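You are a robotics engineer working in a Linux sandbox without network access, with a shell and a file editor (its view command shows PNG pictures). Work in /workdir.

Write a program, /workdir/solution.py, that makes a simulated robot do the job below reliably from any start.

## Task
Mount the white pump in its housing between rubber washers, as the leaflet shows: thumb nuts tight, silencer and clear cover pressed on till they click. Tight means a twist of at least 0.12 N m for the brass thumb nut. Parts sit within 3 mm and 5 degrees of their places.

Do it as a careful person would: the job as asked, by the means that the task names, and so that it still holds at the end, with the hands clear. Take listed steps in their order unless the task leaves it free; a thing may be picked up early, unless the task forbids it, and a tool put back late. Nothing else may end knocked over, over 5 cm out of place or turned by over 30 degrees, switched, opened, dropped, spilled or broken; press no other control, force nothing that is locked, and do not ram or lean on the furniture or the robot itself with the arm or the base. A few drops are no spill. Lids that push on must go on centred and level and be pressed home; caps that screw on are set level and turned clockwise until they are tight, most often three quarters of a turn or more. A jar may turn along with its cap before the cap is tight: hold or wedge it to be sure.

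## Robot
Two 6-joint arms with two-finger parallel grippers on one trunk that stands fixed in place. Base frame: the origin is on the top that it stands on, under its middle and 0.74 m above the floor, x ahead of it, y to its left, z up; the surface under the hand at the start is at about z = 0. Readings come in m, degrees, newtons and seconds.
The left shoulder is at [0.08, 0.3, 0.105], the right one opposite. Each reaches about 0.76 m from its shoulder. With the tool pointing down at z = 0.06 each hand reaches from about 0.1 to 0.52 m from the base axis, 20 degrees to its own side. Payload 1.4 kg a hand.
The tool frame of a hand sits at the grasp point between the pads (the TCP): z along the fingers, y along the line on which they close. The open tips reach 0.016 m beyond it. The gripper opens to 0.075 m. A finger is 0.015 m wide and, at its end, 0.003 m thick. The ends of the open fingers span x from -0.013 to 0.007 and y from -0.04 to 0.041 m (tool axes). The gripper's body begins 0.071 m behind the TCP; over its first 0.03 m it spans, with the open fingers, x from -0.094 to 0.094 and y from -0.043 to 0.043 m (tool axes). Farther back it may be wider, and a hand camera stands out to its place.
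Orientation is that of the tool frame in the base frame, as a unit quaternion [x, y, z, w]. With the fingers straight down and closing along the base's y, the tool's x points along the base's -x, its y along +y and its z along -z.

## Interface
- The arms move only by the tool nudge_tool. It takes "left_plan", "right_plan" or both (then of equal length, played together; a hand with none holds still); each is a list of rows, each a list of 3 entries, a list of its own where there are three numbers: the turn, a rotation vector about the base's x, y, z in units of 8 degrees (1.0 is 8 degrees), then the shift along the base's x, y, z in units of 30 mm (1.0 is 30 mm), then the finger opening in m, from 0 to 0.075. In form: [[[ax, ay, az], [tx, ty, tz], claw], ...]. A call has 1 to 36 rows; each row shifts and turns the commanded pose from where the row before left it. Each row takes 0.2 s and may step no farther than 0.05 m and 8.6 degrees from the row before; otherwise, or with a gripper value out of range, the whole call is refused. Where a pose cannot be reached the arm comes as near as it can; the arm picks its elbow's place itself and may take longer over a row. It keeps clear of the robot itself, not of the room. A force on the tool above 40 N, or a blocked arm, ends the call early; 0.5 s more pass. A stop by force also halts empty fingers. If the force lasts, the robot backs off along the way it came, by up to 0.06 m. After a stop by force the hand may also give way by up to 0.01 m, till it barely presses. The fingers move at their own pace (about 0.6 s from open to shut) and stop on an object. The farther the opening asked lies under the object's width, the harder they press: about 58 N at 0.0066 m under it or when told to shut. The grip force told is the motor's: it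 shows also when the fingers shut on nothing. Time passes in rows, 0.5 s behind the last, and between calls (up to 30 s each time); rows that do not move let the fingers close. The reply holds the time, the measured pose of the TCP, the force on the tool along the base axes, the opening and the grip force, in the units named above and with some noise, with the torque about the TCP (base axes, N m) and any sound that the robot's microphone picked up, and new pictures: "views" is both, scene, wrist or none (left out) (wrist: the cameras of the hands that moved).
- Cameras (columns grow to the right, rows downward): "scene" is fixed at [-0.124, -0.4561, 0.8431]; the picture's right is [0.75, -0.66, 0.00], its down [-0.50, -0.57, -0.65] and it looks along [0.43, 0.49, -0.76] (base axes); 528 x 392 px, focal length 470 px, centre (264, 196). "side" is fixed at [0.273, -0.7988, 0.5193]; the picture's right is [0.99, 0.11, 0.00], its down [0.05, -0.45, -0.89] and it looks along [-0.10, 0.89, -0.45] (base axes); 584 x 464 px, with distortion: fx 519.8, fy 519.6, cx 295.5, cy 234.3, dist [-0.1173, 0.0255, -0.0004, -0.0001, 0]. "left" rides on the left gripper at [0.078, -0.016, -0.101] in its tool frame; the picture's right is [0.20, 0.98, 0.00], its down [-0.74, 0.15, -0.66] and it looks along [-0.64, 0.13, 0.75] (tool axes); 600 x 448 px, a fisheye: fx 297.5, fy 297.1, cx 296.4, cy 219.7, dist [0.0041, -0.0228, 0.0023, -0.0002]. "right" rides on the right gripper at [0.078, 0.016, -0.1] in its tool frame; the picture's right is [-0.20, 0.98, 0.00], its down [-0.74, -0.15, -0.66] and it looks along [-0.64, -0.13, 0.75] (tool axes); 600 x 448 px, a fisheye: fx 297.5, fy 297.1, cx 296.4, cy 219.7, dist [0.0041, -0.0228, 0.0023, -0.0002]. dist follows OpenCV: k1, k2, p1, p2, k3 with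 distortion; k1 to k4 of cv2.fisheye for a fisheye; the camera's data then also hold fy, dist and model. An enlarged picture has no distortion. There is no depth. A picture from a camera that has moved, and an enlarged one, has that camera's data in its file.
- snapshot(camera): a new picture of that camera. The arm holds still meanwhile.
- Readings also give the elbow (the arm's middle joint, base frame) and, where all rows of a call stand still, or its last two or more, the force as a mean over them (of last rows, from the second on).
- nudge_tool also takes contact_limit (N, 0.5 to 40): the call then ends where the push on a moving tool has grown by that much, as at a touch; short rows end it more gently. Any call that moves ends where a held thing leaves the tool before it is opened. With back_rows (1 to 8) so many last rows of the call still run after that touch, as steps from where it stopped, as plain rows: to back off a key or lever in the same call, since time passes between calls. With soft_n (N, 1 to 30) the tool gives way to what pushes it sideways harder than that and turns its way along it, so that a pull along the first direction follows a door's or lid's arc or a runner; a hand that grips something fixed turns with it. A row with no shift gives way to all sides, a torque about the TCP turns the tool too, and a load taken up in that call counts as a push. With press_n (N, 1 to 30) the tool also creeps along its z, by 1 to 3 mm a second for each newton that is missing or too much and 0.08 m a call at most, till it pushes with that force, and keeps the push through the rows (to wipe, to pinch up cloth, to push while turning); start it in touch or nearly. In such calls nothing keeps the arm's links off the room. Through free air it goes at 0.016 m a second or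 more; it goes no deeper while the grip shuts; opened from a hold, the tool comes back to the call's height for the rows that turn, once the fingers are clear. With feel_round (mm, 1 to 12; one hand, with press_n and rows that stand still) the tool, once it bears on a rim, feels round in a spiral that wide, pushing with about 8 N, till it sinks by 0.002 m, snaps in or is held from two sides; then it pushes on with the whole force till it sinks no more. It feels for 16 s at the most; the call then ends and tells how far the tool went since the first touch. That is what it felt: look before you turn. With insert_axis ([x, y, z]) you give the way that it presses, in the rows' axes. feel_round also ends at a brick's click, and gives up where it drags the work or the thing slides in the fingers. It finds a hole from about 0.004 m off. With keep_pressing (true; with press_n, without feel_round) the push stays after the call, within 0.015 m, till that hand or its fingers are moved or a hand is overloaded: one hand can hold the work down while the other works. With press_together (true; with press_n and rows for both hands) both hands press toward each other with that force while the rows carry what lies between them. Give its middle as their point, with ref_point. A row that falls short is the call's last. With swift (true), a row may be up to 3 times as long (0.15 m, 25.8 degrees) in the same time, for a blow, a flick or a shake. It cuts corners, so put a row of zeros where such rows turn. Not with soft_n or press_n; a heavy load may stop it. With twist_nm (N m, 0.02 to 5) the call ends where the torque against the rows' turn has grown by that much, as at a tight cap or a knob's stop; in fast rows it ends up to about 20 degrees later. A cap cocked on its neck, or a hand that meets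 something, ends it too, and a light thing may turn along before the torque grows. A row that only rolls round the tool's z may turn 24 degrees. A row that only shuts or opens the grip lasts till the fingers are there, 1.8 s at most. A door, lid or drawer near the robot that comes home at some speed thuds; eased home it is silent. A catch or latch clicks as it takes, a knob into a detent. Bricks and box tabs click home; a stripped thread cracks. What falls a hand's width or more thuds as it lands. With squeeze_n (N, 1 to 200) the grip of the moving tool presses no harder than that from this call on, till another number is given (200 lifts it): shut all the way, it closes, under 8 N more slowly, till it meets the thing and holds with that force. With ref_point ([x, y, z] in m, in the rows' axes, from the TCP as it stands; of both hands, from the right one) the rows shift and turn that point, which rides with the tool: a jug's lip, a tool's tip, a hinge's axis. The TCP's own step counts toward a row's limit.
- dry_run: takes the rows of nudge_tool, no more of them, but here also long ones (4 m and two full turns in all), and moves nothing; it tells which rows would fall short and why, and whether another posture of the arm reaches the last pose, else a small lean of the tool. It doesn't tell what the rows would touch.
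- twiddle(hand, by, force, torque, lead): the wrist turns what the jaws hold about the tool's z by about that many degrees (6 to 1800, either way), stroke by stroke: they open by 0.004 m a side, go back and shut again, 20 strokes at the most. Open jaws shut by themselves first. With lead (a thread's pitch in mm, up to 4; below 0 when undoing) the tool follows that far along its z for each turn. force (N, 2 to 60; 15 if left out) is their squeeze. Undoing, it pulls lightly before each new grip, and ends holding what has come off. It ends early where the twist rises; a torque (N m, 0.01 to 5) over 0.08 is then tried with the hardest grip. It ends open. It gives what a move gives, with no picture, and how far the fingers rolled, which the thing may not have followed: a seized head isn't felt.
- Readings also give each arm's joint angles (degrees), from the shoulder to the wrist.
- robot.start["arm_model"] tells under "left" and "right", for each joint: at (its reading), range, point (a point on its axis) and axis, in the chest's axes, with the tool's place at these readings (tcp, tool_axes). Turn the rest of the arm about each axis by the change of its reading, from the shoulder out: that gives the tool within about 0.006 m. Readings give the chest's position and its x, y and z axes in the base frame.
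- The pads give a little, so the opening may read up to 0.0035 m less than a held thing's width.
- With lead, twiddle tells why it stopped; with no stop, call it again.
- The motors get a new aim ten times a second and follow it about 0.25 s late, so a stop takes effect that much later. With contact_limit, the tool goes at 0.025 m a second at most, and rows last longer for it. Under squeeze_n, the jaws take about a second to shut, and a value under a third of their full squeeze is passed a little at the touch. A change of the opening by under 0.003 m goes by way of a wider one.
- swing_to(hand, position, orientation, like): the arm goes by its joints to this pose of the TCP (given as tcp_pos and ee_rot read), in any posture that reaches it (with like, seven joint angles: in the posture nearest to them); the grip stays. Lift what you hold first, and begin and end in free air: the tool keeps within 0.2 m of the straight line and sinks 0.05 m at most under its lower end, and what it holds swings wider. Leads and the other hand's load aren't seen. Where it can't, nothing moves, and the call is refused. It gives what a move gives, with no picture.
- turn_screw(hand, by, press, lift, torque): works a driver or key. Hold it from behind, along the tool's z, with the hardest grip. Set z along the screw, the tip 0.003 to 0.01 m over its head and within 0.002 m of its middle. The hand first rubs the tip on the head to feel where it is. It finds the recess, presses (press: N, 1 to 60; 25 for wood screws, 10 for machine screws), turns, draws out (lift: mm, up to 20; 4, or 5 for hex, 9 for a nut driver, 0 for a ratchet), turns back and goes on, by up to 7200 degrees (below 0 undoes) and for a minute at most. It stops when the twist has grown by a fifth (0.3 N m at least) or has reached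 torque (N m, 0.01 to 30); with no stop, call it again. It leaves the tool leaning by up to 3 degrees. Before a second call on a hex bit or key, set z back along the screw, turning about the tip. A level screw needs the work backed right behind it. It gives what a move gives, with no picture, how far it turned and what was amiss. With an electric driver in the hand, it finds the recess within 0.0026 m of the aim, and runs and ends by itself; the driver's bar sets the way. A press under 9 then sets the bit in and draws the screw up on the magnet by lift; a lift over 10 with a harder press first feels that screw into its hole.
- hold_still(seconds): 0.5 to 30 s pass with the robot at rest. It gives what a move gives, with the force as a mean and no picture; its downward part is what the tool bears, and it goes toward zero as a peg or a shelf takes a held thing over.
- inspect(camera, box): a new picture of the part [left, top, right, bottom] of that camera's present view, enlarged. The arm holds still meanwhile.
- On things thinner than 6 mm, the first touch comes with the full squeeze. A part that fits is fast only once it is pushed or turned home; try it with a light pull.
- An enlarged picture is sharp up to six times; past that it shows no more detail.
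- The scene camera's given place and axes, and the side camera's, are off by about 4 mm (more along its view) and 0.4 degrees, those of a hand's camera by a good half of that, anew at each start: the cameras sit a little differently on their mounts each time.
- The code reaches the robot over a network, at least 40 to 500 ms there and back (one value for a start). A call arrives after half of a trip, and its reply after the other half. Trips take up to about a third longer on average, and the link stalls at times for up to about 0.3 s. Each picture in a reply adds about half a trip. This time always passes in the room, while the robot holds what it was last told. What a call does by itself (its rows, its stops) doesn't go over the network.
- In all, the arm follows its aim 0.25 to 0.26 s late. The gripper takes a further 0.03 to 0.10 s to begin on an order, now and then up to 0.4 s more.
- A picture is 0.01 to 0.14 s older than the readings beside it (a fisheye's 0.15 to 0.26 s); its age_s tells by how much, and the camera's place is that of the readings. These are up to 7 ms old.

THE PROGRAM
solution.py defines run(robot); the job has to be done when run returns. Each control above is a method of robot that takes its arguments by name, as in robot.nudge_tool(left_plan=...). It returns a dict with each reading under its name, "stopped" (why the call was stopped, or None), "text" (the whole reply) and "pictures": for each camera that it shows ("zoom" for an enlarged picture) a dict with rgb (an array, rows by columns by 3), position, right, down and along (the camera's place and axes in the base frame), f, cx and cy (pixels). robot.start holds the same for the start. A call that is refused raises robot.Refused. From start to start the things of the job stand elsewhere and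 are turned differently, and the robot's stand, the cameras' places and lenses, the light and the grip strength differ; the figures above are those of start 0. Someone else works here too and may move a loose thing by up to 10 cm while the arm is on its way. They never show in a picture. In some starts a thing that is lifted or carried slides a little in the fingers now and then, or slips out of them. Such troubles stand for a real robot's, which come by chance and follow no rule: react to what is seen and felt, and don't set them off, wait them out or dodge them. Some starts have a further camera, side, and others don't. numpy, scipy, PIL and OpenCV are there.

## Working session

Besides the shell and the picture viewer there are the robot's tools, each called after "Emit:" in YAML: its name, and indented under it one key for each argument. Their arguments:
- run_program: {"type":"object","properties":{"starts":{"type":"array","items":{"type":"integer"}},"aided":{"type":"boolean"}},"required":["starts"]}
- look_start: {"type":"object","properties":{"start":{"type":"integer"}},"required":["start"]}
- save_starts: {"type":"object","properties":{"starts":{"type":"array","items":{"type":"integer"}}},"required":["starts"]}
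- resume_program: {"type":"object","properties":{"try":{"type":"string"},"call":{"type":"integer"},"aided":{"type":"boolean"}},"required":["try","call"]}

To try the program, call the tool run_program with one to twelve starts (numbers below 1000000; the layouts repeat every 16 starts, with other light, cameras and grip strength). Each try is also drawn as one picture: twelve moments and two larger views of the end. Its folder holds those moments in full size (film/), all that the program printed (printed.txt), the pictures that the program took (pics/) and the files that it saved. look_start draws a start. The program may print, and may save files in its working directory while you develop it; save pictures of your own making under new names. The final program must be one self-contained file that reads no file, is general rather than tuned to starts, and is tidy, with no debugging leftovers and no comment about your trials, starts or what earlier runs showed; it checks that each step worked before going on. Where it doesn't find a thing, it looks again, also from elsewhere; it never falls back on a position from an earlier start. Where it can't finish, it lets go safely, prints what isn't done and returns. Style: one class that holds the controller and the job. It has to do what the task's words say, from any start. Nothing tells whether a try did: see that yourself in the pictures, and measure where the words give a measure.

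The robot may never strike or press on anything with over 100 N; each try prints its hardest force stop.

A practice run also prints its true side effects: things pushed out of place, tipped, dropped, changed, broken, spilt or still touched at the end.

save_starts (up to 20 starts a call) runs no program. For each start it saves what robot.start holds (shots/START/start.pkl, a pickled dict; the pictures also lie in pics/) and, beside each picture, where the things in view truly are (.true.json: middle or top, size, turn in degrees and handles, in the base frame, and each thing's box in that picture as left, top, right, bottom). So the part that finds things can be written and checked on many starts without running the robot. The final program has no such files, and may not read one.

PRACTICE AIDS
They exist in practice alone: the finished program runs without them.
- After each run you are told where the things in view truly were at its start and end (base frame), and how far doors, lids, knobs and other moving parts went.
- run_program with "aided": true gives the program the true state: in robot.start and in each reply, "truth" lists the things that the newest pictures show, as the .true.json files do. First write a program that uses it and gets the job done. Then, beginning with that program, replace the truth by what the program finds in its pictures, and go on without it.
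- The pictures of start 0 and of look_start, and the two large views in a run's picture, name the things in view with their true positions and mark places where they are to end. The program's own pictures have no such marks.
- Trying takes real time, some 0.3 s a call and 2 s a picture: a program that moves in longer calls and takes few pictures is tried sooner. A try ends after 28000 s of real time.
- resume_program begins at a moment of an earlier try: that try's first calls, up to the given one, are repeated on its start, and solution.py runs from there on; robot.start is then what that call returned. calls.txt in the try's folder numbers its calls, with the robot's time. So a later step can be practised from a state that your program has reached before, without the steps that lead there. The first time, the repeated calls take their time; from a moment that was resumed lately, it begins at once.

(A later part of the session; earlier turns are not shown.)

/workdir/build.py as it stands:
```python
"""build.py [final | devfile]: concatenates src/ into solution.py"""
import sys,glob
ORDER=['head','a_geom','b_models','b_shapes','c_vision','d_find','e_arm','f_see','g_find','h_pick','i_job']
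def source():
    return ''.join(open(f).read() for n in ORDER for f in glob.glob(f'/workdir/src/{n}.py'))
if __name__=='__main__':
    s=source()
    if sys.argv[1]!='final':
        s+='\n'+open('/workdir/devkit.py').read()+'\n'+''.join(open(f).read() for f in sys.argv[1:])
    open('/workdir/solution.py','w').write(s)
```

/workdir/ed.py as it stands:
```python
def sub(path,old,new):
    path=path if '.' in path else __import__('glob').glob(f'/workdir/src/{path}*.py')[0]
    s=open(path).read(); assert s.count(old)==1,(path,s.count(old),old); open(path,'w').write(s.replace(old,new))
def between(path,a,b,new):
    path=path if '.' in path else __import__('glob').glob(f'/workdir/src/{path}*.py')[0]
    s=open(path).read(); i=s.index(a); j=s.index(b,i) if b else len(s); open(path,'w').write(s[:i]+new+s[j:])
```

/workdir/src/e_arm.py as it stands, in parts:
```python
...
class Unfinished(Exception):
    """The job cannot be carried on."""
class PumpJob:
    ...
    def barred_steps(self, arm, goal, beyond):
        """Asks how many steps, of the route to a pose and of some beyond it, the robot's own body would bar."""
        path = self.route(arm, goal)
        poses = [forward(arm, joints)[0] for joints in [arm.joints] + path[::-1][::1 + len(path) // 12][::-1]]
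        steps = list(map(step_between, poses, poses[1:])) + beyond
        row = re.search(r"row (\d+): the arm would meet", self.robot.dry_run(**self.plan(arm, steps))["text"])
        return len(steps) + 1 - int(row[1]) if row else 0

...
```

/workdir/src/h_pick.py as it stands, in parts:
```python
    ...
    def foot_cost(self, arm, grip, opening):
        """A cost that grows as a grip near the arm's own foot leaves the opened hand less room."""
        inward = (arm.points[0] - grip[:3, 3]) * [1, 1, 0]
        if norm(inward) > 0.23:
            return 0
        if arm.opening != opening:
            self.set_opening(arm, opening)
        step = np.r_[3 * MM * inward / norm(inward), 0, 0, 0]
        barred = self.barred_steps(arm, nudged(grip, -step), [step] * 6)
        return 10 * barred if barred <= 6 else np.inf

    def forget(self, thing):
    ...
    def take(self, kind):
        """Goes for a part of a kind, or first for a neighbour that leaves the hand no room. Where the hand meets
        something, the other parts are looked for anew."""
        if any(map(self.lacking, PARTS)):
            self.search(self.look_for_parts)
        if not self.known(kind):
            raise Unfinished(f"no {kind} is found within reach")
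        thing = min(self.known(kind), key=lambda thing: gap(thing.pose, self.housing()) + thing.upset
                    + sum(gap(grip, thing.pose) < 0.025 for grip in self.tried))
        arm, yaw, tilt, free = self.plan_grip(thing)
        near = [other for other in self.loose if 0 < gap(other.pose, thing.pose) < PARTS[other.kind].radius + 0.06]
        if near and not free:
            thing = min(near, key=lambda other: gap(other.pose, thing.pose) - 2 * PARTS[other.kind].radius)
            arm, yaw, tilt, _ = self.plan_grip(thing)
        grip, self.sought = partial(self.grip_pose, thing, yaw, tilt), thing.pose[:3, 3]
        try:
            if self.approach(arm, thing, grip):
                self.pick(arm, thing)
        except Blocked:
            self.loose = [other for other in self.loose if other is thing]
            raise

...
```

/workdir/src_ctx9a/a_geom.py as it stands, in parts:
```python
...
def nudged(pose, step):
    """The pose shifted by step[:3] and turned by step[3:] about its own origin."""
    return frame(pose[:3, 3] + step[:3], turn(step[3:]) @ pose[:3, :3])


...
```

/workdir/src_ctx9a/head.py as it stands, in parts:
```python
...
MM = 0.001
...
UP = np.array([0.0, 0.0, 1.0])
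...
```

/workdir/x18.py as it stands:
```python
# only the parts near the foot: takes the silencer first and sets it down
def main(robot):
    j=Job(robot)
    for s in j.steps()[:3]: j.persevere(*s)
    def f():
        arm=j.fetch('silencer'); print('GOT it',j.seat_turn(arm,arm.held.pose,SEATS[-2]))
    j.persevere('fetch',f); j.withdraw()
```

Emit:
run_program:
  starts: [92,108,12,28,44,60,83,3,94,93]
  aided: true

```text
start 92: the program ran to its end; ended at 220 s after 203 calls; force stops 0; side effects: none; picture: runs/036_start92/film.png
truly, at the start (base frame, m): thick rubber washer middle [0.253, 0.101, 0.01], turned -114.0 degrees; thick rubber washer middle [0.236, 0.063, 0.01], turned -114.0 degrees; thick rubber washer middle [0.219, 0.025, 0.01], turned -114.0 degrees; thick rubber washer middle [0.292, 0.084, 0.01], turned -114.0 degrees; thick rubber washer middle [0.274, 0.046, 0.01], turned -114.0 degrees; thick rubber washer middle [0.257, 0.008, 0.01], turned -114.0 degrees; white pump middle [0.413, 0.024, 0.012], turned -65.0 degrees; brass thumb nut middle [0.287, -0.229, 0.006], turned -69.0 degrees; brass thumb nut middle [0.2, -0.215, 0.006], turned -120.0 degrees; brass thumb nut middle [0.266, -0.289, 0.006], turned -128.0 degrees; blue silencer middle [0.127, -0.377, 0.008], turned -126.0 degrees; clear pump cover middle [0.41, -0.298, 0.036], turned -149.0 degrees; black pump housing middle [0.32, -0.12, 0.056], turned -90.0 degrees; yellow washer carrier middle [0.255, 0.055, 0.006], turned -114.0 degrees; leaflet middle [0.615, -0.051, 0.133], turned -90.0 degrees
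truly, at the end (base frame, m): thick rubber washer middle [0.253, 0.101, 0.01], turned -114.0 degrees; thick rubber washer middle [0.236, 0.063, 0.01], turned -114.0 degrees; thick rubber washer middle [0.219, 0.025, 0.01], turned -114.0 degrees; thick rubber washer middle [0.292, 0.084, 0.01], turned -114.0 degrees; thick rubber washer middle [0.274, 0.046, 0.01], turned -114.0 degrees; thick rubber washer middle [0.257, 0.008, 0.01], turned -114.0 degrees; white pump middle [0.413, 0.024, 0.012], turned -65.0 degrees; brass thumb nut middle [0.287, -0.229, 0.006], turned -69.0 degrees; brass thumb nut middle [0.2, -0.215, 0.006], turned -120.0 degrees; brass thumb nut middle [0.266, -0.289, 0.006], turned -128.0 degrees; blue silencer middle [0.317, -0.418, 0.008], turned -173.0 degrees; clear pump cover middle [0.41, -0.298, 0.036], turned -149.0 degrees; black pump housing middle [0.32, -0.12, 0.056], turned -90.0 degrees; yellow washer carrier middle [0.255, 0.055, 0.006], turned -114.0 degrees
fetch: the fingers do not get about the part
GOT it (np.float64(3.9999999999999987), np.float64(-0.8188629182877002))
calls 204 pics 81 real 374 cpu 38

start 108: the program ran to its end; ended at 125 s after 112 calls; force stops 0; side effects: none; picture: runs/036_start108/film.png
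truly, at the start (base frame, m): thick rubber washer middle [0.253, 0.101, 0.01], turned -114.0 degrees; thick rubber washer middle [0.236, 0.063, 0.01], turned -114.0 degrees; thick rubber washer middle [0.219, 0.025, 0.01], turned -114.0 degrees; thick rubber washer middle [0.292, 0.084, 0.01], turned -114.0 degrees; thick rubber washer middle [0.274, 0.046, 0.01], turned -114.0 degrees; thick rubber washer middle [0.257, 0.008, 0.01], turned -114.0 degrees; white pump middle [0.413, 0.024, 0.012], turned -65.0 degrees; brass thumb nut middle [0.287, -0.229, 0.006], turned -69.0 degrees; brass thumb nut middle [0.2, -0.215, 0.006], turned -120.0 degrees; brass thumb nut middle [0.266, -0.289, 0.006], turned -128.0 degrees; blue silencer middle [0.127, -0.377, 0.008], turned -126.0 degrees; clear pump cover middle [0.41, -0.298, 0.036], turned -149.0 degrees; black pump housing middle [0.32, -0.12, 0.056], turned -90.0 degrees; yellow washer carrier middle [0.255, 0.055, 0.006], turned -114.0 degrees; leaflet middle [0.615, -0.051, 0.133], turned -90.0 degrees
truly, at the end (base frame, m): thick rubber washer middle [0.253, 0.101, 0.01], turned -114.0 degrees; thick rubber washer middle [0.236, 0.063, 0.01], turned -114.0 degrees; thick rubber washer middle [0.219, 0.025, 0.01], turned -114.0 degrees; thick rubber washer middle [0.292, 0.084, 0.01], turned -114.0 degrees; thick rubber washer middle [0.274, 0.046, 0.01], turned -114.0 degrees; thick rubber washer middle [0.257, 0.008, 0.01], turned -114.0 degrees; white pump middle [0.413, 0.024, 0.012], turned -65.0 degrees; brass thumb nut middle [0.287, -0.229, 0.006], turned -69.0 degrees; brass thumb nut middle [0.2, -0.215, 0.006], turned -120.0 degrees; brass thumb nut middle [0.266, -0.289, 0.006], turned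 -128.0 degrees; blue silencer middle [0.314, -0.416, 0.008], turned -82.0 degrees; clear pump cover middle [0.41, -0.298, 0.036], turned -149.0 degrees; black pump housing middle [0.32, -0.12, 0.056], turned -90.0 degrees; yellow washer carrier middle [0.255, 0.055, 0.006], turned -114.0 degrees
GOT it (np.float64(3.9999999999999987), np.float64(0.7568523339558357))
calls 113 pics 40 real 239 cpu 23

start 12: the program ran to its end; ended at 227 s after 199 calls; force stops 0; side effects: none; picture: runs/036_start12/film.png
truly, at the start (base frame, m): thick rubber washer middle [0.253, 0.101, 0.01], turned -114.0 degrees; thick rubber washer middle [0.236, 0.063, 0.01], turned -114.0 degrees; thick rubber washer middle [0.219, 0.025, 0.01], turned -114.0 degrees; thick rubber washer middle [0.292, 0.084, 0.01], turned -114.0 degrees; thick rubber washer middle [0.274, 0.046, 0.01], turned -114.0 degrees; thick rubber washer middle [0.257, 0.008, 0.01], turned -114.0 degrees; white pump middle [0.413, 0.024, 0.012], turned -65.0 degrees; brass thumb nut middle [0.287, -0.229, 0.006], turned -69.0 degrees; brass thumb nut middle [0.2, -0.215, 0.006], turned -120.0 degrees; brass thumb nut middle [0.266, -0.289, 0.006], turned -128.0 degrees; blue silencer middle [0.127, -0.377, 0.008], turned -126.0 degrees; clear pump cover middle [0.41, -0.298, 0.036], turned -149.0 degrees; black pump housing middle [0.32, -0.12, 0.056], turned -90.0 degrees; yellow washer carrier middle [0.255, 0.055, 0.006], turned -114.0 degrees; leaflet middle [0.615, -0.051, 0.133], turned -90.0 degrees
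truly, at the end (base frame, m): thick rubber washer middle [0.253, 0.101, 0.01], turned -114.0 degrees; thick rubber washer middle [0.236, 0.063, 0.01], turned -114.0 degrees; thick rubber washer middle [0.219, 0.025, 0.01], turned -114.0 degrees; thick rubber washer middle [0.292, 0.084, 0.01], turned -114.0 degrees; thick rubber washer middle [0.274, 0.046, 0.01], turned -114.0 degrees; thick rubber washer middle [0.257, 0.008, 0.01], turned -114.0 degrees; white pump middle [0.413, 0.024, 0.012], turned -65.0 degrees; brass thumb nut middle [0.287, -0.229, 0.006], turned -69.0 degrees; brass thumb nut middle [0.2, -0.215, 0.006], turned -120.0 degrees; brass thumb nut middle [0.266, -0.289, 0.006], turned -128.0 degrees; blue silencer middle [0.314, -0.417, 0.008], turned -173.0 degrees; clear pump cover middle [0.41, -0.298, 0.036], turned -149.0 degrees; black pump housing middle [0.32, -0.12, 0.056], turned -90.0 degrees; yellow washer carrier middle [0.255, 0.055, 0.006], turned -114.0 degrees
fetch: the fingers do not get about the part
GOT it (np.float64(3.9999999999999987), np.float64(-0.8142374752861117))
calls 200 pics 85 real 375 cpu 39

start 28: the program ran to its end; ended at 248 s after 203 calls; force stops 0; side effects: none; picture: runs/036_start28/film.png
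truly, at the start (base frame, m): thick rubber washer middle [0.253, 0.101, 0.01], turned -114.0 degrees; thick rubber washer middle [0.236, 0.063, 0.01], turned -114.0 degrees; thick rubber washer middle [0.219, 0.025, 0.01], turned -114.0 degrees; thick rubber washer middle [0.292, 0.084, 0.01], turned -114.0 degrees; thick rubber washer middle [0.274, 0.046, 0.01], turned -114.0 degrees; thick rubber washer middle [0.257, 0.008, 0.01], turned -114.0 degrees; white pump middle [0.413, 0.024, 0.012], turned -65.0 degrees; brass thumb nut middle [0.287, -0.229, 0.006], turned -69.0 degrees; brass thumb nut middle [0.2, -0.215, 0.006], turned -120.0 degrees; brass thumb nut middle [0.266, -0.289, 0.006], turned -128.0 degrees; blue silencer middle [0.127, -0.377, 0.008], turned -126.0 degrees; clear pump cover middle [0.41, -0.298, 0.036], turned -149.0 degrees; black pump housing middle [0.32, -0.12, 0.056], turned -90.0 degrees; yellow washer carrier middle [0.255, 0.055, 0.006], turned -114.0 degrees; leaflet middle [0.615, -0.051, 0.133], turned -90.0 degrees
truly, at the end (base frame, m): thick rubber washer middle [0.253, 0.101, 0.01], turned -114.0 degrees; thick rubber washer middle [0.236, 0.063, 0.01], turned -114.0 degrees; thick rubber washer middle [0.219, 0.025, 0.01], turned -114.0 degrees; thick rubber washer middle [0.292, 0.084, 0.01], turned -114.0 degrees; thick rubber washer middle [0.274, 0.046, 0.01], turned -114.0 degrees; thick rubber washer middle [0.257, 0.008, 0.01], turned -114.0 degrees; white pump middle [0.413, 0.024, 0.012], turned -65.0 degrees; brass thumb nut middle [0.287, -0.229, 0.006], turned -69.0 degrees; brass thumb nut middle [0.2, -0.215, 0.006], turned -120.0 degrees; brass thumb nut middle [0.266, -0.289, 0.006], turned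 -128.0 degrees; blue silencer middle [0.314, -0.416, 0.008], turned -173.0 degrees; clear pump cover middle [0.41, -0.298, 0.036], turned -149.0 degrees; black pump housing middle [0.32, -0.12, 0.056], turned -90.0 degrees; yellow washer carrier middle [0.255, 0.055, 0.006], turned -114.0 degrees
fetch: the fingers do not get about the part
GOT it (np.float64(3.9999999999999987), np.float64(-0.8200799929123215))
calls 204 pics 86 real 399 cpu 39

start 44: the program ran to its end; ended at 211 s after 207 calls; force stops 0; side effects: none; picture: runs/036_start44/film.png
truly, at the start (base frame, m): thick rubber washer middle [0.253, 0.101, 0.01], turned -114.0 degrees; thick rubber washer middle [0.236, 0.063, 0.01], turned -114.0 degrees; thick rubber washer middle [0.219, 0.025, 0.01], turned -114.0 degrees; thick rubber washer middle [0.292, 0.084, 0.01], turned -114.0 degrees; thick rubber washer middle [0.274, 0.046, 0.01], turned -114.0 degrees; thick rubber washer middle [0.257, 0.008, 0.01], turned -114.0 degrees; white pump middle [0.413, 0.024, 0.012], turned -65.0 degrees; brass thumb nut middle [0.287, -0.229, 0.006], turned -69.0 degrees; brass thumb nut middle [0.2, -0.215, 0.006], turned -120.0 degrees; brass thumb nut middle [0.266, -0.289, 0.006], turned -128.0 degrees; blue silencer middle [0.127, -0.377, 0.008], turned -126.0 degrees; clear pump cover middle [0.41, -0.298, 0.036], turned -149.0 degrees; black pump housing middle [0.32, -0.12, 0.056], turned -90.0 degrees; yellow washer carrier middle [0.255, 0.055, 0.006], turned -114.0 degrees; leaflet middle [0.615, -0.051, 0.133], turned -90.0 degrees
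truly, at the end (base frame, m): thick rubber washer middle [0.253, 0.101, 0.01], turned -114.0 degrees; thick rubber washer middle [0.236, 0.063, 0.01], turned -114.0 degrees; thick rubber washer middle [0.219, 0.025, 0.01], turned -114.0 degrees; thick rubber washer middle [0.292, 0.084, 0.01], turned -114.0 degrees; thick rubber washer middle [0.274, 0.046, 0.01], turned -114.0 degrees; thick rubber washer middle [0.257, 0.008, 0.01], turned -114.0 degrees; white pump middle [0.413, 0.024, 0.012], turned -65.0 degrees; brass thumb nut middle [0.287, -0.229, 0.006], turned -69.0 degrees; brass thumb nut middle [0.2, -0.215, 0.006], turned -120.0 degrees; brass thumb nut middle [0.266, -0.289, 0.006], turned -128.0 degrees; blue silencer middle [0.315, -0.416, 0.008], turned -173.0 degrees; clear pump cover middle [0.41, -0.298, 0.036], turned -149.0 degrees; black pump housing middle [0.32, -0.12, 0.056], turned -90.0 degrees; yellow washer carrier middle [0.255, 0.055, 0.006], turned -114.0 degrees
fetch: the fingers do not get about the part
GOT it (np.float64(3.9999999999999987), np.float64(-0.8192407153108117))
calls 208 pics 81 real 366 cpu 38

start 60: the program ran to its end; ended at 231 s after 221 calls; force stops 0; side effects: none; picture: runs/036_start60/film.png
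truly, at the start (base frame, m): thick rubber washer middle [0.253, 0.101, 0.01], turned -114.0 degrees; thick rubber washer middle [0.236, 0.063, 0.01], turned -114.0 degrees; thick rubber washer middle [0.219, 0.025, 0.01], turned -114.0 degrees; thick rubber washer middle [0.292, 0.084, 0.01], turned -114.0 degrees; thick rubber washer middle [0.274, 0.046, 0.01], turned -114.0 degrees; thick rubber washer middle [0.257, 0.008, 0.01], turned -114.0 degrees; white pump middle [0.413, 0.024, 0.012], turned -65.0 degrees; brass thumb nut middle [0.287, -0.229, 0.006], turned -69.0 degrees; brass thumb nut middle [0.2, -0.215, 0.006], turned -120.0 degrees; brass thumb nut middle [0.266, -0.289, 0.006], turned -128.0 degrees; blue silencer middle [0.127, -0.377, 0.008], turned -126.0 degrees; clear pump cover middle [0.41, -0.298, 0.036], turned -149.0 degrees; black pump housing middle [0.32, -0.12, 0.056], turned -90.0 degrees; yellow washer carrier middle [0.255, 0.055, 0.006], turned -114.0 degrees; leaflet middle [0.615, -0.051, 0.133], turned -90.0 degrees
truly, at the end (base frame, m): thick rubber washer middle [0.253, 0.101, 0.01], turned -114.0 degrees; thick rubber washer middle [0.236, 0.063, 0.01], turned -114.0 degrees; thick rubber washer middle [0.219, 0.025, 0.01], turned -114.0 degrees; thick rubber washer middle [0.292, 0.084, 0.01], turned -114.0 degrees; thick rubber washer middle [0.274, 0.046, 0.01], turned -114.0 degrees; thick rubber washer middle [0.257, 0.008, 0.01], turned -114.0 degrees; white pump middle [0.413, 0.024, 0.012], turned -65.0 degrees; brass thumb nut middle [0.287, -0.229, 0.006], turned -69.0 degrees; brass thumb nut middle [0.2, -0.215, 0.006], turned -120.0 degrees; brass thumb nut middle [0.266, -0.289, 0.006], turned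 -128.0 degrees; blue silencer middle [0.314, -0.416, 0.008], turned -98.0 degrees; clear pump cover middle [0.41, -0.298, 0.036], turned -149.0 degrees; black pump housing middle [0.32, -0.12, 0.056], turned -90.0 degrees; yellow washer carrier middle [0.255, 0.055, 0.006], turned -114.0 degrees
fetch: the fingers do not get about the part
GOT it (np.float64(5.0), np.float64(0.22374943381920276))
calls 222 pics 81 real 377 cpu 39

start 83: the program ran to its end; ended at 167 s after 110 calls; force stops 0; side effects: none; picture: runs/036_start83/film.png
truly, at the start (base frame, m): thick rubber washer middle [0.228, 0.25, 0.01], turned -110.0 degrees; thick rubber washer middle [0.213, 0.21, 0.01], turned -110.0 degrees; thick rubber washer middle [0.198, 0.171, 0.01], turned -110.0 degrees; thick rubber washer middle [0.267, 0.235, 0.01], turned -110.0 degrees; thick rubber washer middle [0.252, 0.196, 0.01], turned -110.0 degrees; thick rubber washer middle [0.238, 0.156, 0.01], turned -110.0 degrees; white pump middle [0.414, 0.151, 0.012], turned 159.0 degrees; brass thumb nut middle [0.276, -0.169, 0.006], turned -106.0 degrees; brass thumb nut middle [0.119, -0.171, 0.006], turned -55.0 degrees; brass thumb nut middle [0.195, -0.22, 0.006], turned -107.0 degrees; blue silencer middle [0.144, -0.337, 0.008], turned -113.0 degrees; clear pump cover middle [0.435, -0.214, 0.036], turned -89.0 degrees; yellow washer carrier middle [0.233, 0.203, 0.006], turned -110.0 degrees; black pump housing middle [0.32, -0.02, 0.056], turned -90.0 degrees; leaflet middle [0.619, -0.041, 0.133], turned -90.0 degrees
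truly, at the end (base frame, m): thick rubber washer middle [0.228, 0.25, 0.01], turned -110.0 degrees; thick rubber washer middle [0.213, 0.21, 0.01], turned -110.0 degrees; thick rubber washer middle [0.198, 0.171, 0.01], turned -110.0 degrees; thick rubber washer middle [0.267, 0.235, 0.01], turned -110.0 degrees; thick rubber washer middle [0.252, 0.196, 0.01], turned -110.0 degrees; thick rubber washer middle [0.238, 0.156, 0.01], turned -110.0 degrees; white pump middle [0.414, 0.151, 0.012], turned 159.0 degrees; brass thumb nut middle [0.276, -0.169, 0.006], turned -106.0 degrees; brass thumb nut middle [0.119, -0.171, 0.006], turned -55.0 degrees; brass thumb nut middle [0.195, -0.22, 0.006], turned -107.0 degrees; blue silencer middle [0.177, -0.021, 0.008], turned 21.0 degrees; clear pump cover middle [0.435, -0.214, 0.036], turned -89.0 degrees; yellow washer carrier middle [0.233, 0.203, 0.006], turned -110.0 degrees; black pump housing middle [0.32, -0.02, 0.056], turned -90.0 degrees
GOT it (np.float64(5.0), np.float64(0.6833258344494249))
calls 111 pics 46 real 269 cpu 23

start 3: the program ran to its end; ended at 116 s after 94 calls; force stops 0; side effects: none; picture: runs/036_start3/film.png
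truly, at the start (base frame, m): thick rubber washer middle [0.228, 0.25, 0.01], turned -110.0 degrees; thick rubber washer middle [0.213, 0.21, 0.01], turned -110.0 degrees; thick rubber washer middle [0.198, 0.171, 0.01], turned -110.0 degrees; thick rubber washer middle [0.267, 0.235, 0.01], turned -110.0 degrees; thick rubber washer middle [0.252, 0.196, 0.01], turned -110.0 degrees; thick rubber washer middle [0.238, 0.156, 0.01], turned -110.0 degrees; white pump middle [0.414, 0.151, 0.012], turned 159.0 degrees; brass thumb nut middle [0.276, -0.169, 0.006], turned -106.0 degrees; brass thumb nut middle [0.119, -0.171, 0.006], turned -55.0 degrees; brass thumb nut middle [0.195, -0.22, 0.006], turned -107.0 degrees; blue silencer middle [0.144, -0.337, 0.008], turned -113.0 degrees; clear pump cover middle [0.435, -0.214, 0.036], turned -89.0 degrees; yellow washer carrier middle [0.233, 0.203, 0.006], turned -110.0 degrees; black pump housing middle [0.32, -0.02, 0.056], turned -90.0 degrees; leaflet middle [0.619, -0.041, 0.133], turned -90.0 degrees
truly, at the end (base frame, m): thick rubber washer middle [0.228, 0.25, 0.01], turned -110.0 degrees; thick rubber washer middle [0.213, 0.21, 0.01], turned -110.0 degrees; thick rubber washer middle [0.198, 0.171, 0.01], turned -110.0 degrees; thick rubber washer middle [0.267, 0.235, 0.01], turned -110.0 degrees; thick rubber washer middle [0.252, 0.196, 0.01], turned -110.0 degrees; thick rubber washer middle [0.238, 0.156, 0.01], turned -110.0 degrees; white pump middle [0.414, 0.151, 0.012], turned 159.0 degrees; brass thumb nut middle [0.276, -0.169, 0.006], turned -106.0 degrees; brass thumb nut middle [0.119, -0.171, 0.006], turned -55.0 degrees; brass thumb nut middle [0.195, -0.22, 0.006], turned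 -107.0 degrees; blue silencer middle [0.178, -0.019, 0.008], turned 19.0 degrees; clear pump cover middle [0.435, -0.214, 0.036], turned -89.0 degrees; yellow washer carrier middle [0.233, 0.203, 0.006], turned -110.0 degrees; black pump housing middle [0.32, -0.02, 0.056], turned -90.0 degrees
GOT it (np.float64(5.0), np.float64(0.6608973210301732))
calls 95 pics 42 real 222 cpu 20

start 94: the program ran to its end; ended at 270 s after 193 calls; force stops 0; side effects: none; picture: runs/036_start94/film.png
truly, at the start (base frame, m): thick rubber washer middle [0.181, 0.198, 0.01], turned -99.0 degrees; thick rubber washer middle [0.214, 0.146, 0.01], turned -62.0 degrees; thick rubber washer middle [0.234, 0.109, 0.01], turned -62.0 degrees; thick rubber washer middle [0.231, 0.203, 0.01], turned -62.0 degrees; thick rubber washer middle [0.251, 0.166, 0.01], turned -62.0 degrees; thick rubber washer middle [0.271, 0.129, 0.01], turned -62.0 degrees; white pump middle [0.538, 0.185, 0.012], turned -70.0 degrees; brass thumb nut middle [0.193, -0.104, 0.006], turned 175.0 degrees; brass thumb nut middle [0.165, -0.153, 0.006], turned -115.0 degrees; brass thumb nut middle [0.244, -0.193, 0.006], turned -64.0 degrees; blue silencer middle [0.146, -0.262, 0.008], turned 10.0 degrees; clear pump cover middle [0.382, -0.257, 0.036], turned -82.0 degrees; yellow washer carrier middle [0.233, 0.156, 0.006], turned -62.0 degrees; leaflet middle [0.6, -0.099, 0.133], turned -90.0 degrees; black pump housing middle [0.32, -0.02, 0.056], turned -90.0 degrees
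truly, at the end (base frame, m): thick rubber washer middle [0.181, 0.198, 0.01], turned -99.0 degrees; thick rubber washer middle [0.214, 0.146, 0.01], turned -62.0 degrees; thick rubber washer middle [0.234, 0.109, 0.01], turned -62.0 degrees; thick rubber washer middle [0.231, 0.203, 0.01], turned -62.0 degrees; thick rubber washer middle [0.251, 0.166, 0.01], turned -62.0 degrees; thick rubber washer middle [0.271, 0.129, 0.01], turned -62.0 degrees; white pump middle [0.538, 0.185, 0.012], turned -70.0 degrees; brass thumb nut middle [0.193, -0.104, 0.006], turned 175.0 degrees; brass thumb nut middle [0.165, -0.153, 0.006], turned -115.0 degrees; brass thumb nut middle [0.244, -0.193, 0.006], turned -64.0 degrees; blue silencer middle [0.311, -0.38, 0.008], turned -2.0 degrees; clear pump cover middle [0.382, -0.257, 0.036], turned -82.0 degrees; yellow washer carrier middle [0.233, 0.156, 0.006], turned -62.0 degrees; black pump housing middle [0.32, -0.02, 0.056], turned -90.0 degrees
fetch: the fingers do not get about the part
GOT it (np.float64(5.0), np.float64(-0.3783110507879831))
calls 194 pics 80 real 401 cpu 39

start 93: the program ran to its end; ended at 98 s after 72 calls; force stops 0; side effects: none; picture: runs/036_start93/film.png
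truly, at the start (base frame, m): thick rubber washer middle [0.148, 0.006, 0.01], turned 66.0 degrees; thick rubber washer middle [0.129, -0.057, 0.01], turned -103.0 degrees; thick rubber washer middle [0.128, -0.103, 0.01], turned 2.0 degrees; thick rubber washer middle [0.199, -0.025, 0.01], turned -104.0 degrees; thick rubber washer middle [0.189, -0.066, 0.01], turned -104.0 degrees; thick rubber washer middle [0.179, -0.106, 0.01], turned -104.0 degrees; white pump middle [0.395, -0.018, 0.012], turned -48.0 degrees; brass thumb nut middle [0.203, -0.329, 0.006], turned -113.0 degrees; brass thumb nut middle [0.195, -0.447, 0.006], turned -128.0 degrees; brass thumb nut middle [0.201, -0.515, 0.006], turned 75.0 degrees; blue silencer middle [0.114, -0.421, 0.008], turned 51.0 degrees; clear pump cover middle [0.372, -0.5, 0.036], turned 84.0 degrees; black pump housing middle [0.32, -0.22, 0.056], turned -90.0 degrees; leaflet middle [0.618, -0.279, 0.133], turned -89.0 degrees; yellow washer carrier middle [0.169, -0.061, 0.006], turned -104.0 degrees
truly, at the end (base frame, m): thick rubber washer middle [0.148, 0.006, 0.01], turned 66.0 degrees; thick rubber washer middle [0.129, -0.057, 0.01], turned -103.0 degrees; thick rubber washer middle [0.128, -0.103, 0.01], turned 2.0 degrees; thick rubber washer middle [0.199, -0.025, 0.01], turned -104.0 degrees; thick rubber washer middle [0.189, -0.066, 0.01], turned -104.0 degrees; thick rubber washer middle [0.179, -0.106, 0.01], turned -104.0 degrees; white pump middle [0.395, -0.018, 0.012], turned -48.0 degrees; brass thumb nut middle [0.203, -0.329, 0.006], turned -113.0 degrees; brass thumb nut middle [0.195, -0.447, 0.006], turned -128.0 degrees; brass thumb nut middle [0.201, -0.515, 0.006], turned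 75.0 degrees; blue silencer middle [0.277, -0.066, 0.008], turned 110.0 degrees; clear pump cover middle [0.372, -0.5, 0.036], turned 84.0 degrees; black pump housing middle [0.32, -0.22, 0.056], turned -90.0 degrees; leaflet middle [0.618, -0.279, 0.133], turned -89.0 degrees; yellow washer carrier middle [0.169, -0.061, 0.006], turned -104.0 degrees
GOT it (np.float64(0.0), np.float64(0.4945858278322869))
calls 73 pics 35 real 182 cpu 18
```

```bash
cd /workdir; for s in 92 12 60 94 108; do echo == $s; grep -E "GRIP|foot|out of reach|settle|silencer_s |do not get" runs/036_start$s/log.txt | cut -c1-175 | awk '/foot/{f=f" ("$4","$6" r"$8" c"$10")"; next} /GRIP/{print "   "f; f=""} {print}' | tail -22 | cut -c1-600; done
```

```text
== 92
#52   silencer_s 0.77/1.00 x3 warm -0.90 1.00 L80 at [ 125.5 -382.7    8.9] moved [1.5 1.3 0.9]mm [-0.3  0.1  0. ]deg
    (-30,0 r106 c40) (60,0 r106 c30) (75,0 r106 c40) (90,0 r106 c40) (-15,-8 r107 c10)
#73 GRIP silencer [ 125.5 -382.7    0.9]  right yaw -82 tilt -8 dry runs 21 
#75   silencer_s 0.80/1.00 x3 warm -0.94 1.00 L102 at [ 121.4 -383.     9.7] moved [-4.3 -0.4  0.7]mm [-0.7  1.3 -0.1]deg
#76 settle x1 [-0.4  0.1 -0.2]mm [-0.1  0.1  0.1]deg
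#77   silencer_s 0.77/1.00 x3 warm -0.92 1.00 L87 at [ 121.  -383.3   10. ] moved [-0.4 -0.3  0.4]mm [-0.1  0.2 -0. ]deg
  #78 TEXT right hand out of reach, approached as far as the arm can: row 1 (row 1: the arm would meet the robot's body; short by 0.013 m and 0.0 degrees)
  #79 TEXT right hand out of reach, approached as far as the arm can: row 1 (row 1: the arm would meet the robot's body; short by 0.008 m and 0.0 degrees)
  #80 TEXT right hand out of reach, approached as far as the arm can: row 1 (row 1: the arm would meet the robot's body; short by 0.007 m and 0.0 degrees)
#80 settle x3 [-0.1  0.3 12. ]mm [-0.  -0.   0.1]deg
fetch: the fingers do not get about the part
    (60,0 r103 c50) (75,0 r103 c50) (59,-8 r104 c50) (74,-8 r104 c30) (89,-8 r103 c50) (-60,0 r103 c60) (-30,0 r103 c50) (-45,0 r103 c50) (73,-16 r104 c10) (88,-16 r103 c40) (-15,-8 r105 c30) (-45,-8 r105 c50) (-30,-8 r105 c40) (72,-24 r105 c40) (-15,-16 r107 c20)
#189 GRIP silencer [ 120.8 -383.4    2. ]  right yaw 21 tilt -16 dry runs 48 
#191   silencer_s 0.76/1.00 x3 warm -0.93 1.00 L58 at [ 122.8 -383.9   10.7] moved [ 1.8 -0.6  0.7]mm [-0.1 -0.7  0.1]deg
#192 settle x1 [-0.   0.9  1.4]mm [ 0.3 -0.   0.1]deg
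#193   silencer_s 0.75/1.00 x3 warm -0.87 1.00 L50 at [ 122.5 -383.9   10.8] moved [-0.3 -0.   0.1]mm [-0.1 -0.2  0. ]deg
#194 settle x1 [-0.2 -0.2 -0.4]mm [ 0.3 -0.2 -0.1]deg
#197   silencer_s 0.73/0.60 x3 warm -0.86 1.00 L46 at [ 122.4 -384.5   38.3] moved [0.5 0.1 0.1]mm [0. 0. 0.]deg
== 12
#35   silencer_s 0.13/1.00 x3 warm 0.12 1.00 L243 at [277.   71.3   7.9] moved [ 9.1  5.4 -0.1]mm [ 0.6 -0.7 -0. ]deg
#50   silencer_s 0.14/1.00 x3 warm 0.46 0.85 L195 at [275.6  73.8   7.3] moved [-10.4   7.8  -0.7]mm [-0.3  0.2  0. ]deg
#55   silencer_s 0.76/1.00 x3 warm -0.97 1.00 L70 at [ 125.4 -381.2    7.9] moved [ 1.4  0.8 -0.1]mm [-0.3 -0.   0. ]deg
    (-30,0 r104 c60)
#63 GRIP silencer [ 125.4 -381.2   -0.1]  right yaw -96 tilt 0 dry runs 8 
#65   silencer_s 0.80/1.00 x3 warm -0.99 1.00 L98 at [ 121.6 -383.9    8.8] moved [-4.  -2.8  0.9]mm [-0.4  1.2 -0.1]deg
#66 settle x1 [ 0.3 -0.2  1.4]mm [-0.   0.2 -0.2]deg
#67   silencer_s 0.76/1.00 x3 warm -0.97 1.00 L87 at [ 121.8 -383.8    8.6] moved [ 0.1  0.1 -0.2]mm [-0.1  0.3 -0. ]deg
  #68 TEXT right hand out of reach, approached as far as the arm can: row 1 (row 1: the arm would meet the robot's body; short by 0.007 m and 0.0 degrees)
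  #69 TEXT right hand out of reach, approached as far as the arm can: row 1 (row 1: the arm would meet the robot's body; short by 0.012 m and 0.0 degrees)
  #70 TEXT right hand out of reach, approached as far as the arm can: row 1 (row 1: the arm would meet the robot's body; short by 0.011 m and 0.0 degrees)
#70 settle x3 [-0.  -0.1 16.8]mm [-0.   0.2 -0.2]deg
fetch: the fingers do not get about the part
    (60,0 r104 c30) (75,0 r104 c50) (59,-8 r105 c40) (74,-8 r105 c30) (89,-8 r104 c40) (73,-16 r105 c10) (-15,-16 r107 c30) (88,-16 r104 c30) (0,-24 r109 c50) (-29,-16 r107 c50) (-14,-24 r109 c20) (72,-24 r105 c30) (87,-24 r104 c20) (-29,-24 r108 c40)
#184 GRIP silencer [ 121.6 -383.9    0.6]  right yaw 21 tilt -16 dry runs 55 
#186   silencer_s 0.72/1.00 x3 warm -1.01 1.00 L47 at [ 122.1 -383.6   10.1] moved [0.4 0.2 1.5]mm [-0.4 -0.4  0.1]deg
#187 settle x1 [ 0.7  0.4 -0.7]mm [-0.2  0.1  0.1]deg
#188   silencer_s 0.75/1.00 x3 warm -0.93 1.00 L45 at [ 122.1 -383.1   10.4] moved [0.  0.5 0.3]mm [-0.  -0.3  0.1]deg
#190 settle x2 [ 0.8 -0.3 -0.9]mm [ 0.2  0.1 -0.2]deg
#193   silencer_s 0.74/0.62 x3 warm -0.92 1.00 L46 at [ 121.9 -381.7   38.8] moved [ 0.4 -0.1 -0.1]mm [ 0.  -0.   0.1]deg
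== 60
#52   silencer_s 0.77/1.00 x3 warm -0.96 1.00 L78 at [ 123.6 -383.     7.7] moved [-0.4  0.9 -0.3]mm [-0.3  0.   0. ]deg
    (60,0 r104 c40) (75,0 r104 c30) (90,0 r104 c40) (-15,-8 r106 c10)
#73 GRIP silencer [ 123.6 -383.1   -0.3]  right yaw -83 tilt -8 dry runs 21 
#75   silencer_s 0.80/1.00 x3 warm -0.98 1.00 L105 at [ 120.3 -382.2    9.5] moved [-3.5  0.7  1.8]mm [-0.6  1.4 -0.1]deg
#76 settle x1 [ 0.1 -1.3  1.6]mm [ 0.2  0.  -0.1]deg
#77   silencer_s 0.76/1.00 x3 warm -0.95 1.00 L86 at [ 120.4 -382.5    9.7] moved [ 0.1 -0.4  0.2]mm [-0.3  0.3  0. ]deg
  #78 TEXT right hand out of reach, approached as far as the arm can: row 1 (row 1: the arm would meet the robot's body; short by 0.005 m and 0.0 degrees)
  #79 TEXT right hand out of reach, approached as far as the arm can: row 1 (row 1: the arm would meet the robot's body; short by 0.011 m and 0.0 degrees)
  #80 TEXT right hand out of reach, approached as far as the arm can: row 1 (row 1: the arm would meet the robot's body; short by 0.008 m and 0.0 degrees)
#80 settle x3 [-0.2 -1.5 14.2]mm [ 0.2  0.  -0.1]deg
fetch: the fingers do not get about the part
    (60,0 r102 c40) (59,-8 r103 c40) (73,-16 r103 c20) (-15,-8 r104 c50) (72,-24 r104 c40) (-15,-16 r105 c40) (0,-24 r107 c40) (-29,-16 r105 c50) (-14,-24 r107 c20) (28,-32 r108 c50) (14,-32 r108 c30)
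#205 GRIP silencer [ 120.2 -382.7    1.7]  right yaw -54 tilt -32 dry runs 63 
#207   silencer_s 0.82/1.00 x3 warm -0.89 1.00 L110 at [ 120.8 -383.3   10.4] moved [ 0.4 -0.8  0.7]mm [-0.3 -0.3  0.1]deg
#208 settle x1 [-0.8  0.3 -0.5]mm [0.2 0.1 0.1]deg
#209   silencer_s 0.81/1.00 x3 warm -0.79 1.00 L111 at [ 121.2 -383.3   10.4] moved [0.4 0.  0. ]mm [ 0.  -0.1  0. ]deg
#212 settle x3 [-0.   0.4 -1.1]mm [ 0.3 -0.1 -0.1]deg
#215   silencer_s 0.76/0.64 x3 warm -0.76 1.00 L92 at [ 122.4 -383.7   39.3] moved [ 0.6 -1.2 -0.5]mm [ 0.2 -0.2  0.3]deg
== 94
#37   silencer_s 0.79/1.00 x3 warm -0.93 1.00 L105 at [ 147.7 -263.7   10. ] moved [-0.3  0.3  2. ]mm [-0.1 -0.   0. ]deg
    (-30,0 r95 c20) (-45,0 r95 c10)
#71 GRIP silencer [ 147.7 -263.7    2. ]  right yaw -23 tilt 0 dry runs 17 
  #73 TEXT right hand out of reach, approached as far as the arm can: row 15 (row 15: the arm would meet the robot's body; short by 0.01 m and 0.0 degrees)
#74   silencer_s 0.76/1.00 x3 warm -0.98 1.00 L97 at [ 146.4 -263.     8.9] moved [-1.4  0.6 -1.1]mm [-0.3  0.1 -0. ]deg
  #75 TEXT right hand out of reach, approached as far as the arm can: row 1 (row 1: the arm would meet the robot's body; short by 0.009 m and 0.0 degrees)
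  #76 TEXT right hand out of reach, approached as far as the arm can: row 1 (row 1: the arm would meet the robot's body; short by 0.011 m and 0.0 degrees)
  #77 TEXT right hand out of reach, approached as far as the arm can: row 1 (row 1: the arm would meet the robot's body; short by 0.01 m and 0.0 degrees)
#77 settle x3 [ 0.4  1.6 33.3]mm [ 0.2  0.  -0.1]deg
fetch: the fingers do not get about the part
    (-30,0 r94 c20)
#178 GRIP silencer [ 146.3 -263.     0.9]  right yaw -7 tilt -8 dry runs 32 
#181   silencer_s 0.75/1.00 x3 warm -0.97 1.00 L87 at [ 144.7 -263.1    9.1] moved [-1.7 -0.1  0.3]mm [ 0.   0.3 -0. ]deg
#182 settle x1 [ 0.9 -0.2 -0.3]mm [-0.  -0.2 -0.1]deg
#183   silencer_s 0.75/1.00 x3 warm -0.91 1.00 L79 at [ 144.8 -262.9    9.3] moved [0.2 0.2 0.1]mm [-0.  0.  0.]deg
#184 settle x1 [-0.4  0.1  1.1]mm [-0.1 -0.1  0. ]deg
#187   silencer_s 0.72/0.64 x3 warm -0.99 1.00 L57 at [ 144.4 -262.2   34.9] moved [-0.   0.   0.2]mm [0.1 0.2 0.1]deg
== 108
#35   silencer_s 0.11/1.00 x3 warm 0.24 1.00 L195 at [279.4  58.7   7.8] moved [11.4 -3.3 -0.2]mm [ 0.3 -0.2 -0. ]deg
#50   silencer_s 0.11/1.00 x3 warm 0.66 0.29 L160 at [276.   71.5   8. ] moved [-10.1   7.4  -0. ]mm [-0.6  0.8  0. ]deg
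#64   silencer_s 0.78/1.00 x3 warm -0.88 1.00 L85 at [ 122.7 -386.3    7.9] moved [ 0.6 -0.5 -0.1]mm [-1.2  0.6  0. ]deg
    (60,0 r107 c40) (75,0 r107 c40) (90,0 r107 c40) (-15,-8 r108 c30) (-30,-8 r108 c50) (59,-8 r108 c30) (74,-8 r107 c20) (89,-8 r107 c30)
#98 GRIP silencer [ 122.6 -386.5   -0.1]  right yaw -69 tilt -16 dry runs 34 
#100   silencer_s 0.80/1.00 x3 warm -0.92 1.00 L89 at [ 120.5 -384.     9.8] moved [-2.3  2.4  1.9]mm [-0.1  0.8 -0.1]deg
#101 settle x1 [ 0.3  0.5 -1.2]mm [ 0.   0.1 -0.1]deg
#102   silencer_s 0.75/1.00 x3 warm -0.89 1.00 L70 at [ 121.  -383.8    9.7] moved [ 0.6  0.2 -0. ]mm [ 0.1  0.1 -0. ]deg
#103 settle x1 [-0.1 -0.6  0.8]mm [0.  0.1 0. ]deg
#106   silencer_s 0.70/0.64 x3 warm -0.88 1.00 L59 at [ 119.8 -382.7   37. ] moved [-0.5  0.6 -0.1]mm [ 0.5 -0.4  0.7]deg
```

```bash
cd /workdir && PYTHONPATH=. python - <<'E'
from ed import *
sub('h_','''        step = np.r_[3 * MM * inward / norm(inward), 0, 0, 0]
        barred = self.barred_steps(arm, nudged(grip, -step), [step] * 6)
        return 10 * barred if barred <= 6 else np.inf
''','''        step = MM * np.r_[3 * inward / norm(inward) - 2 * UP, 0, 0, 0]
        barred = self.barred_steps(arm, nudged(grip, -step), [step] * 8)
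        return 10 * barred if barred <= 8 else np.inf
''')
sub('h_','''            raise Unfinished(f"no {kind} is found within reach")
''','''            trouble, self.ignored = Setback if self.ignored else Unfinished, []
            raise trouble(f"no {kind} is found within reach")
''')
E
python build.py devjob.py x18.py
```

```text
(no output)
```

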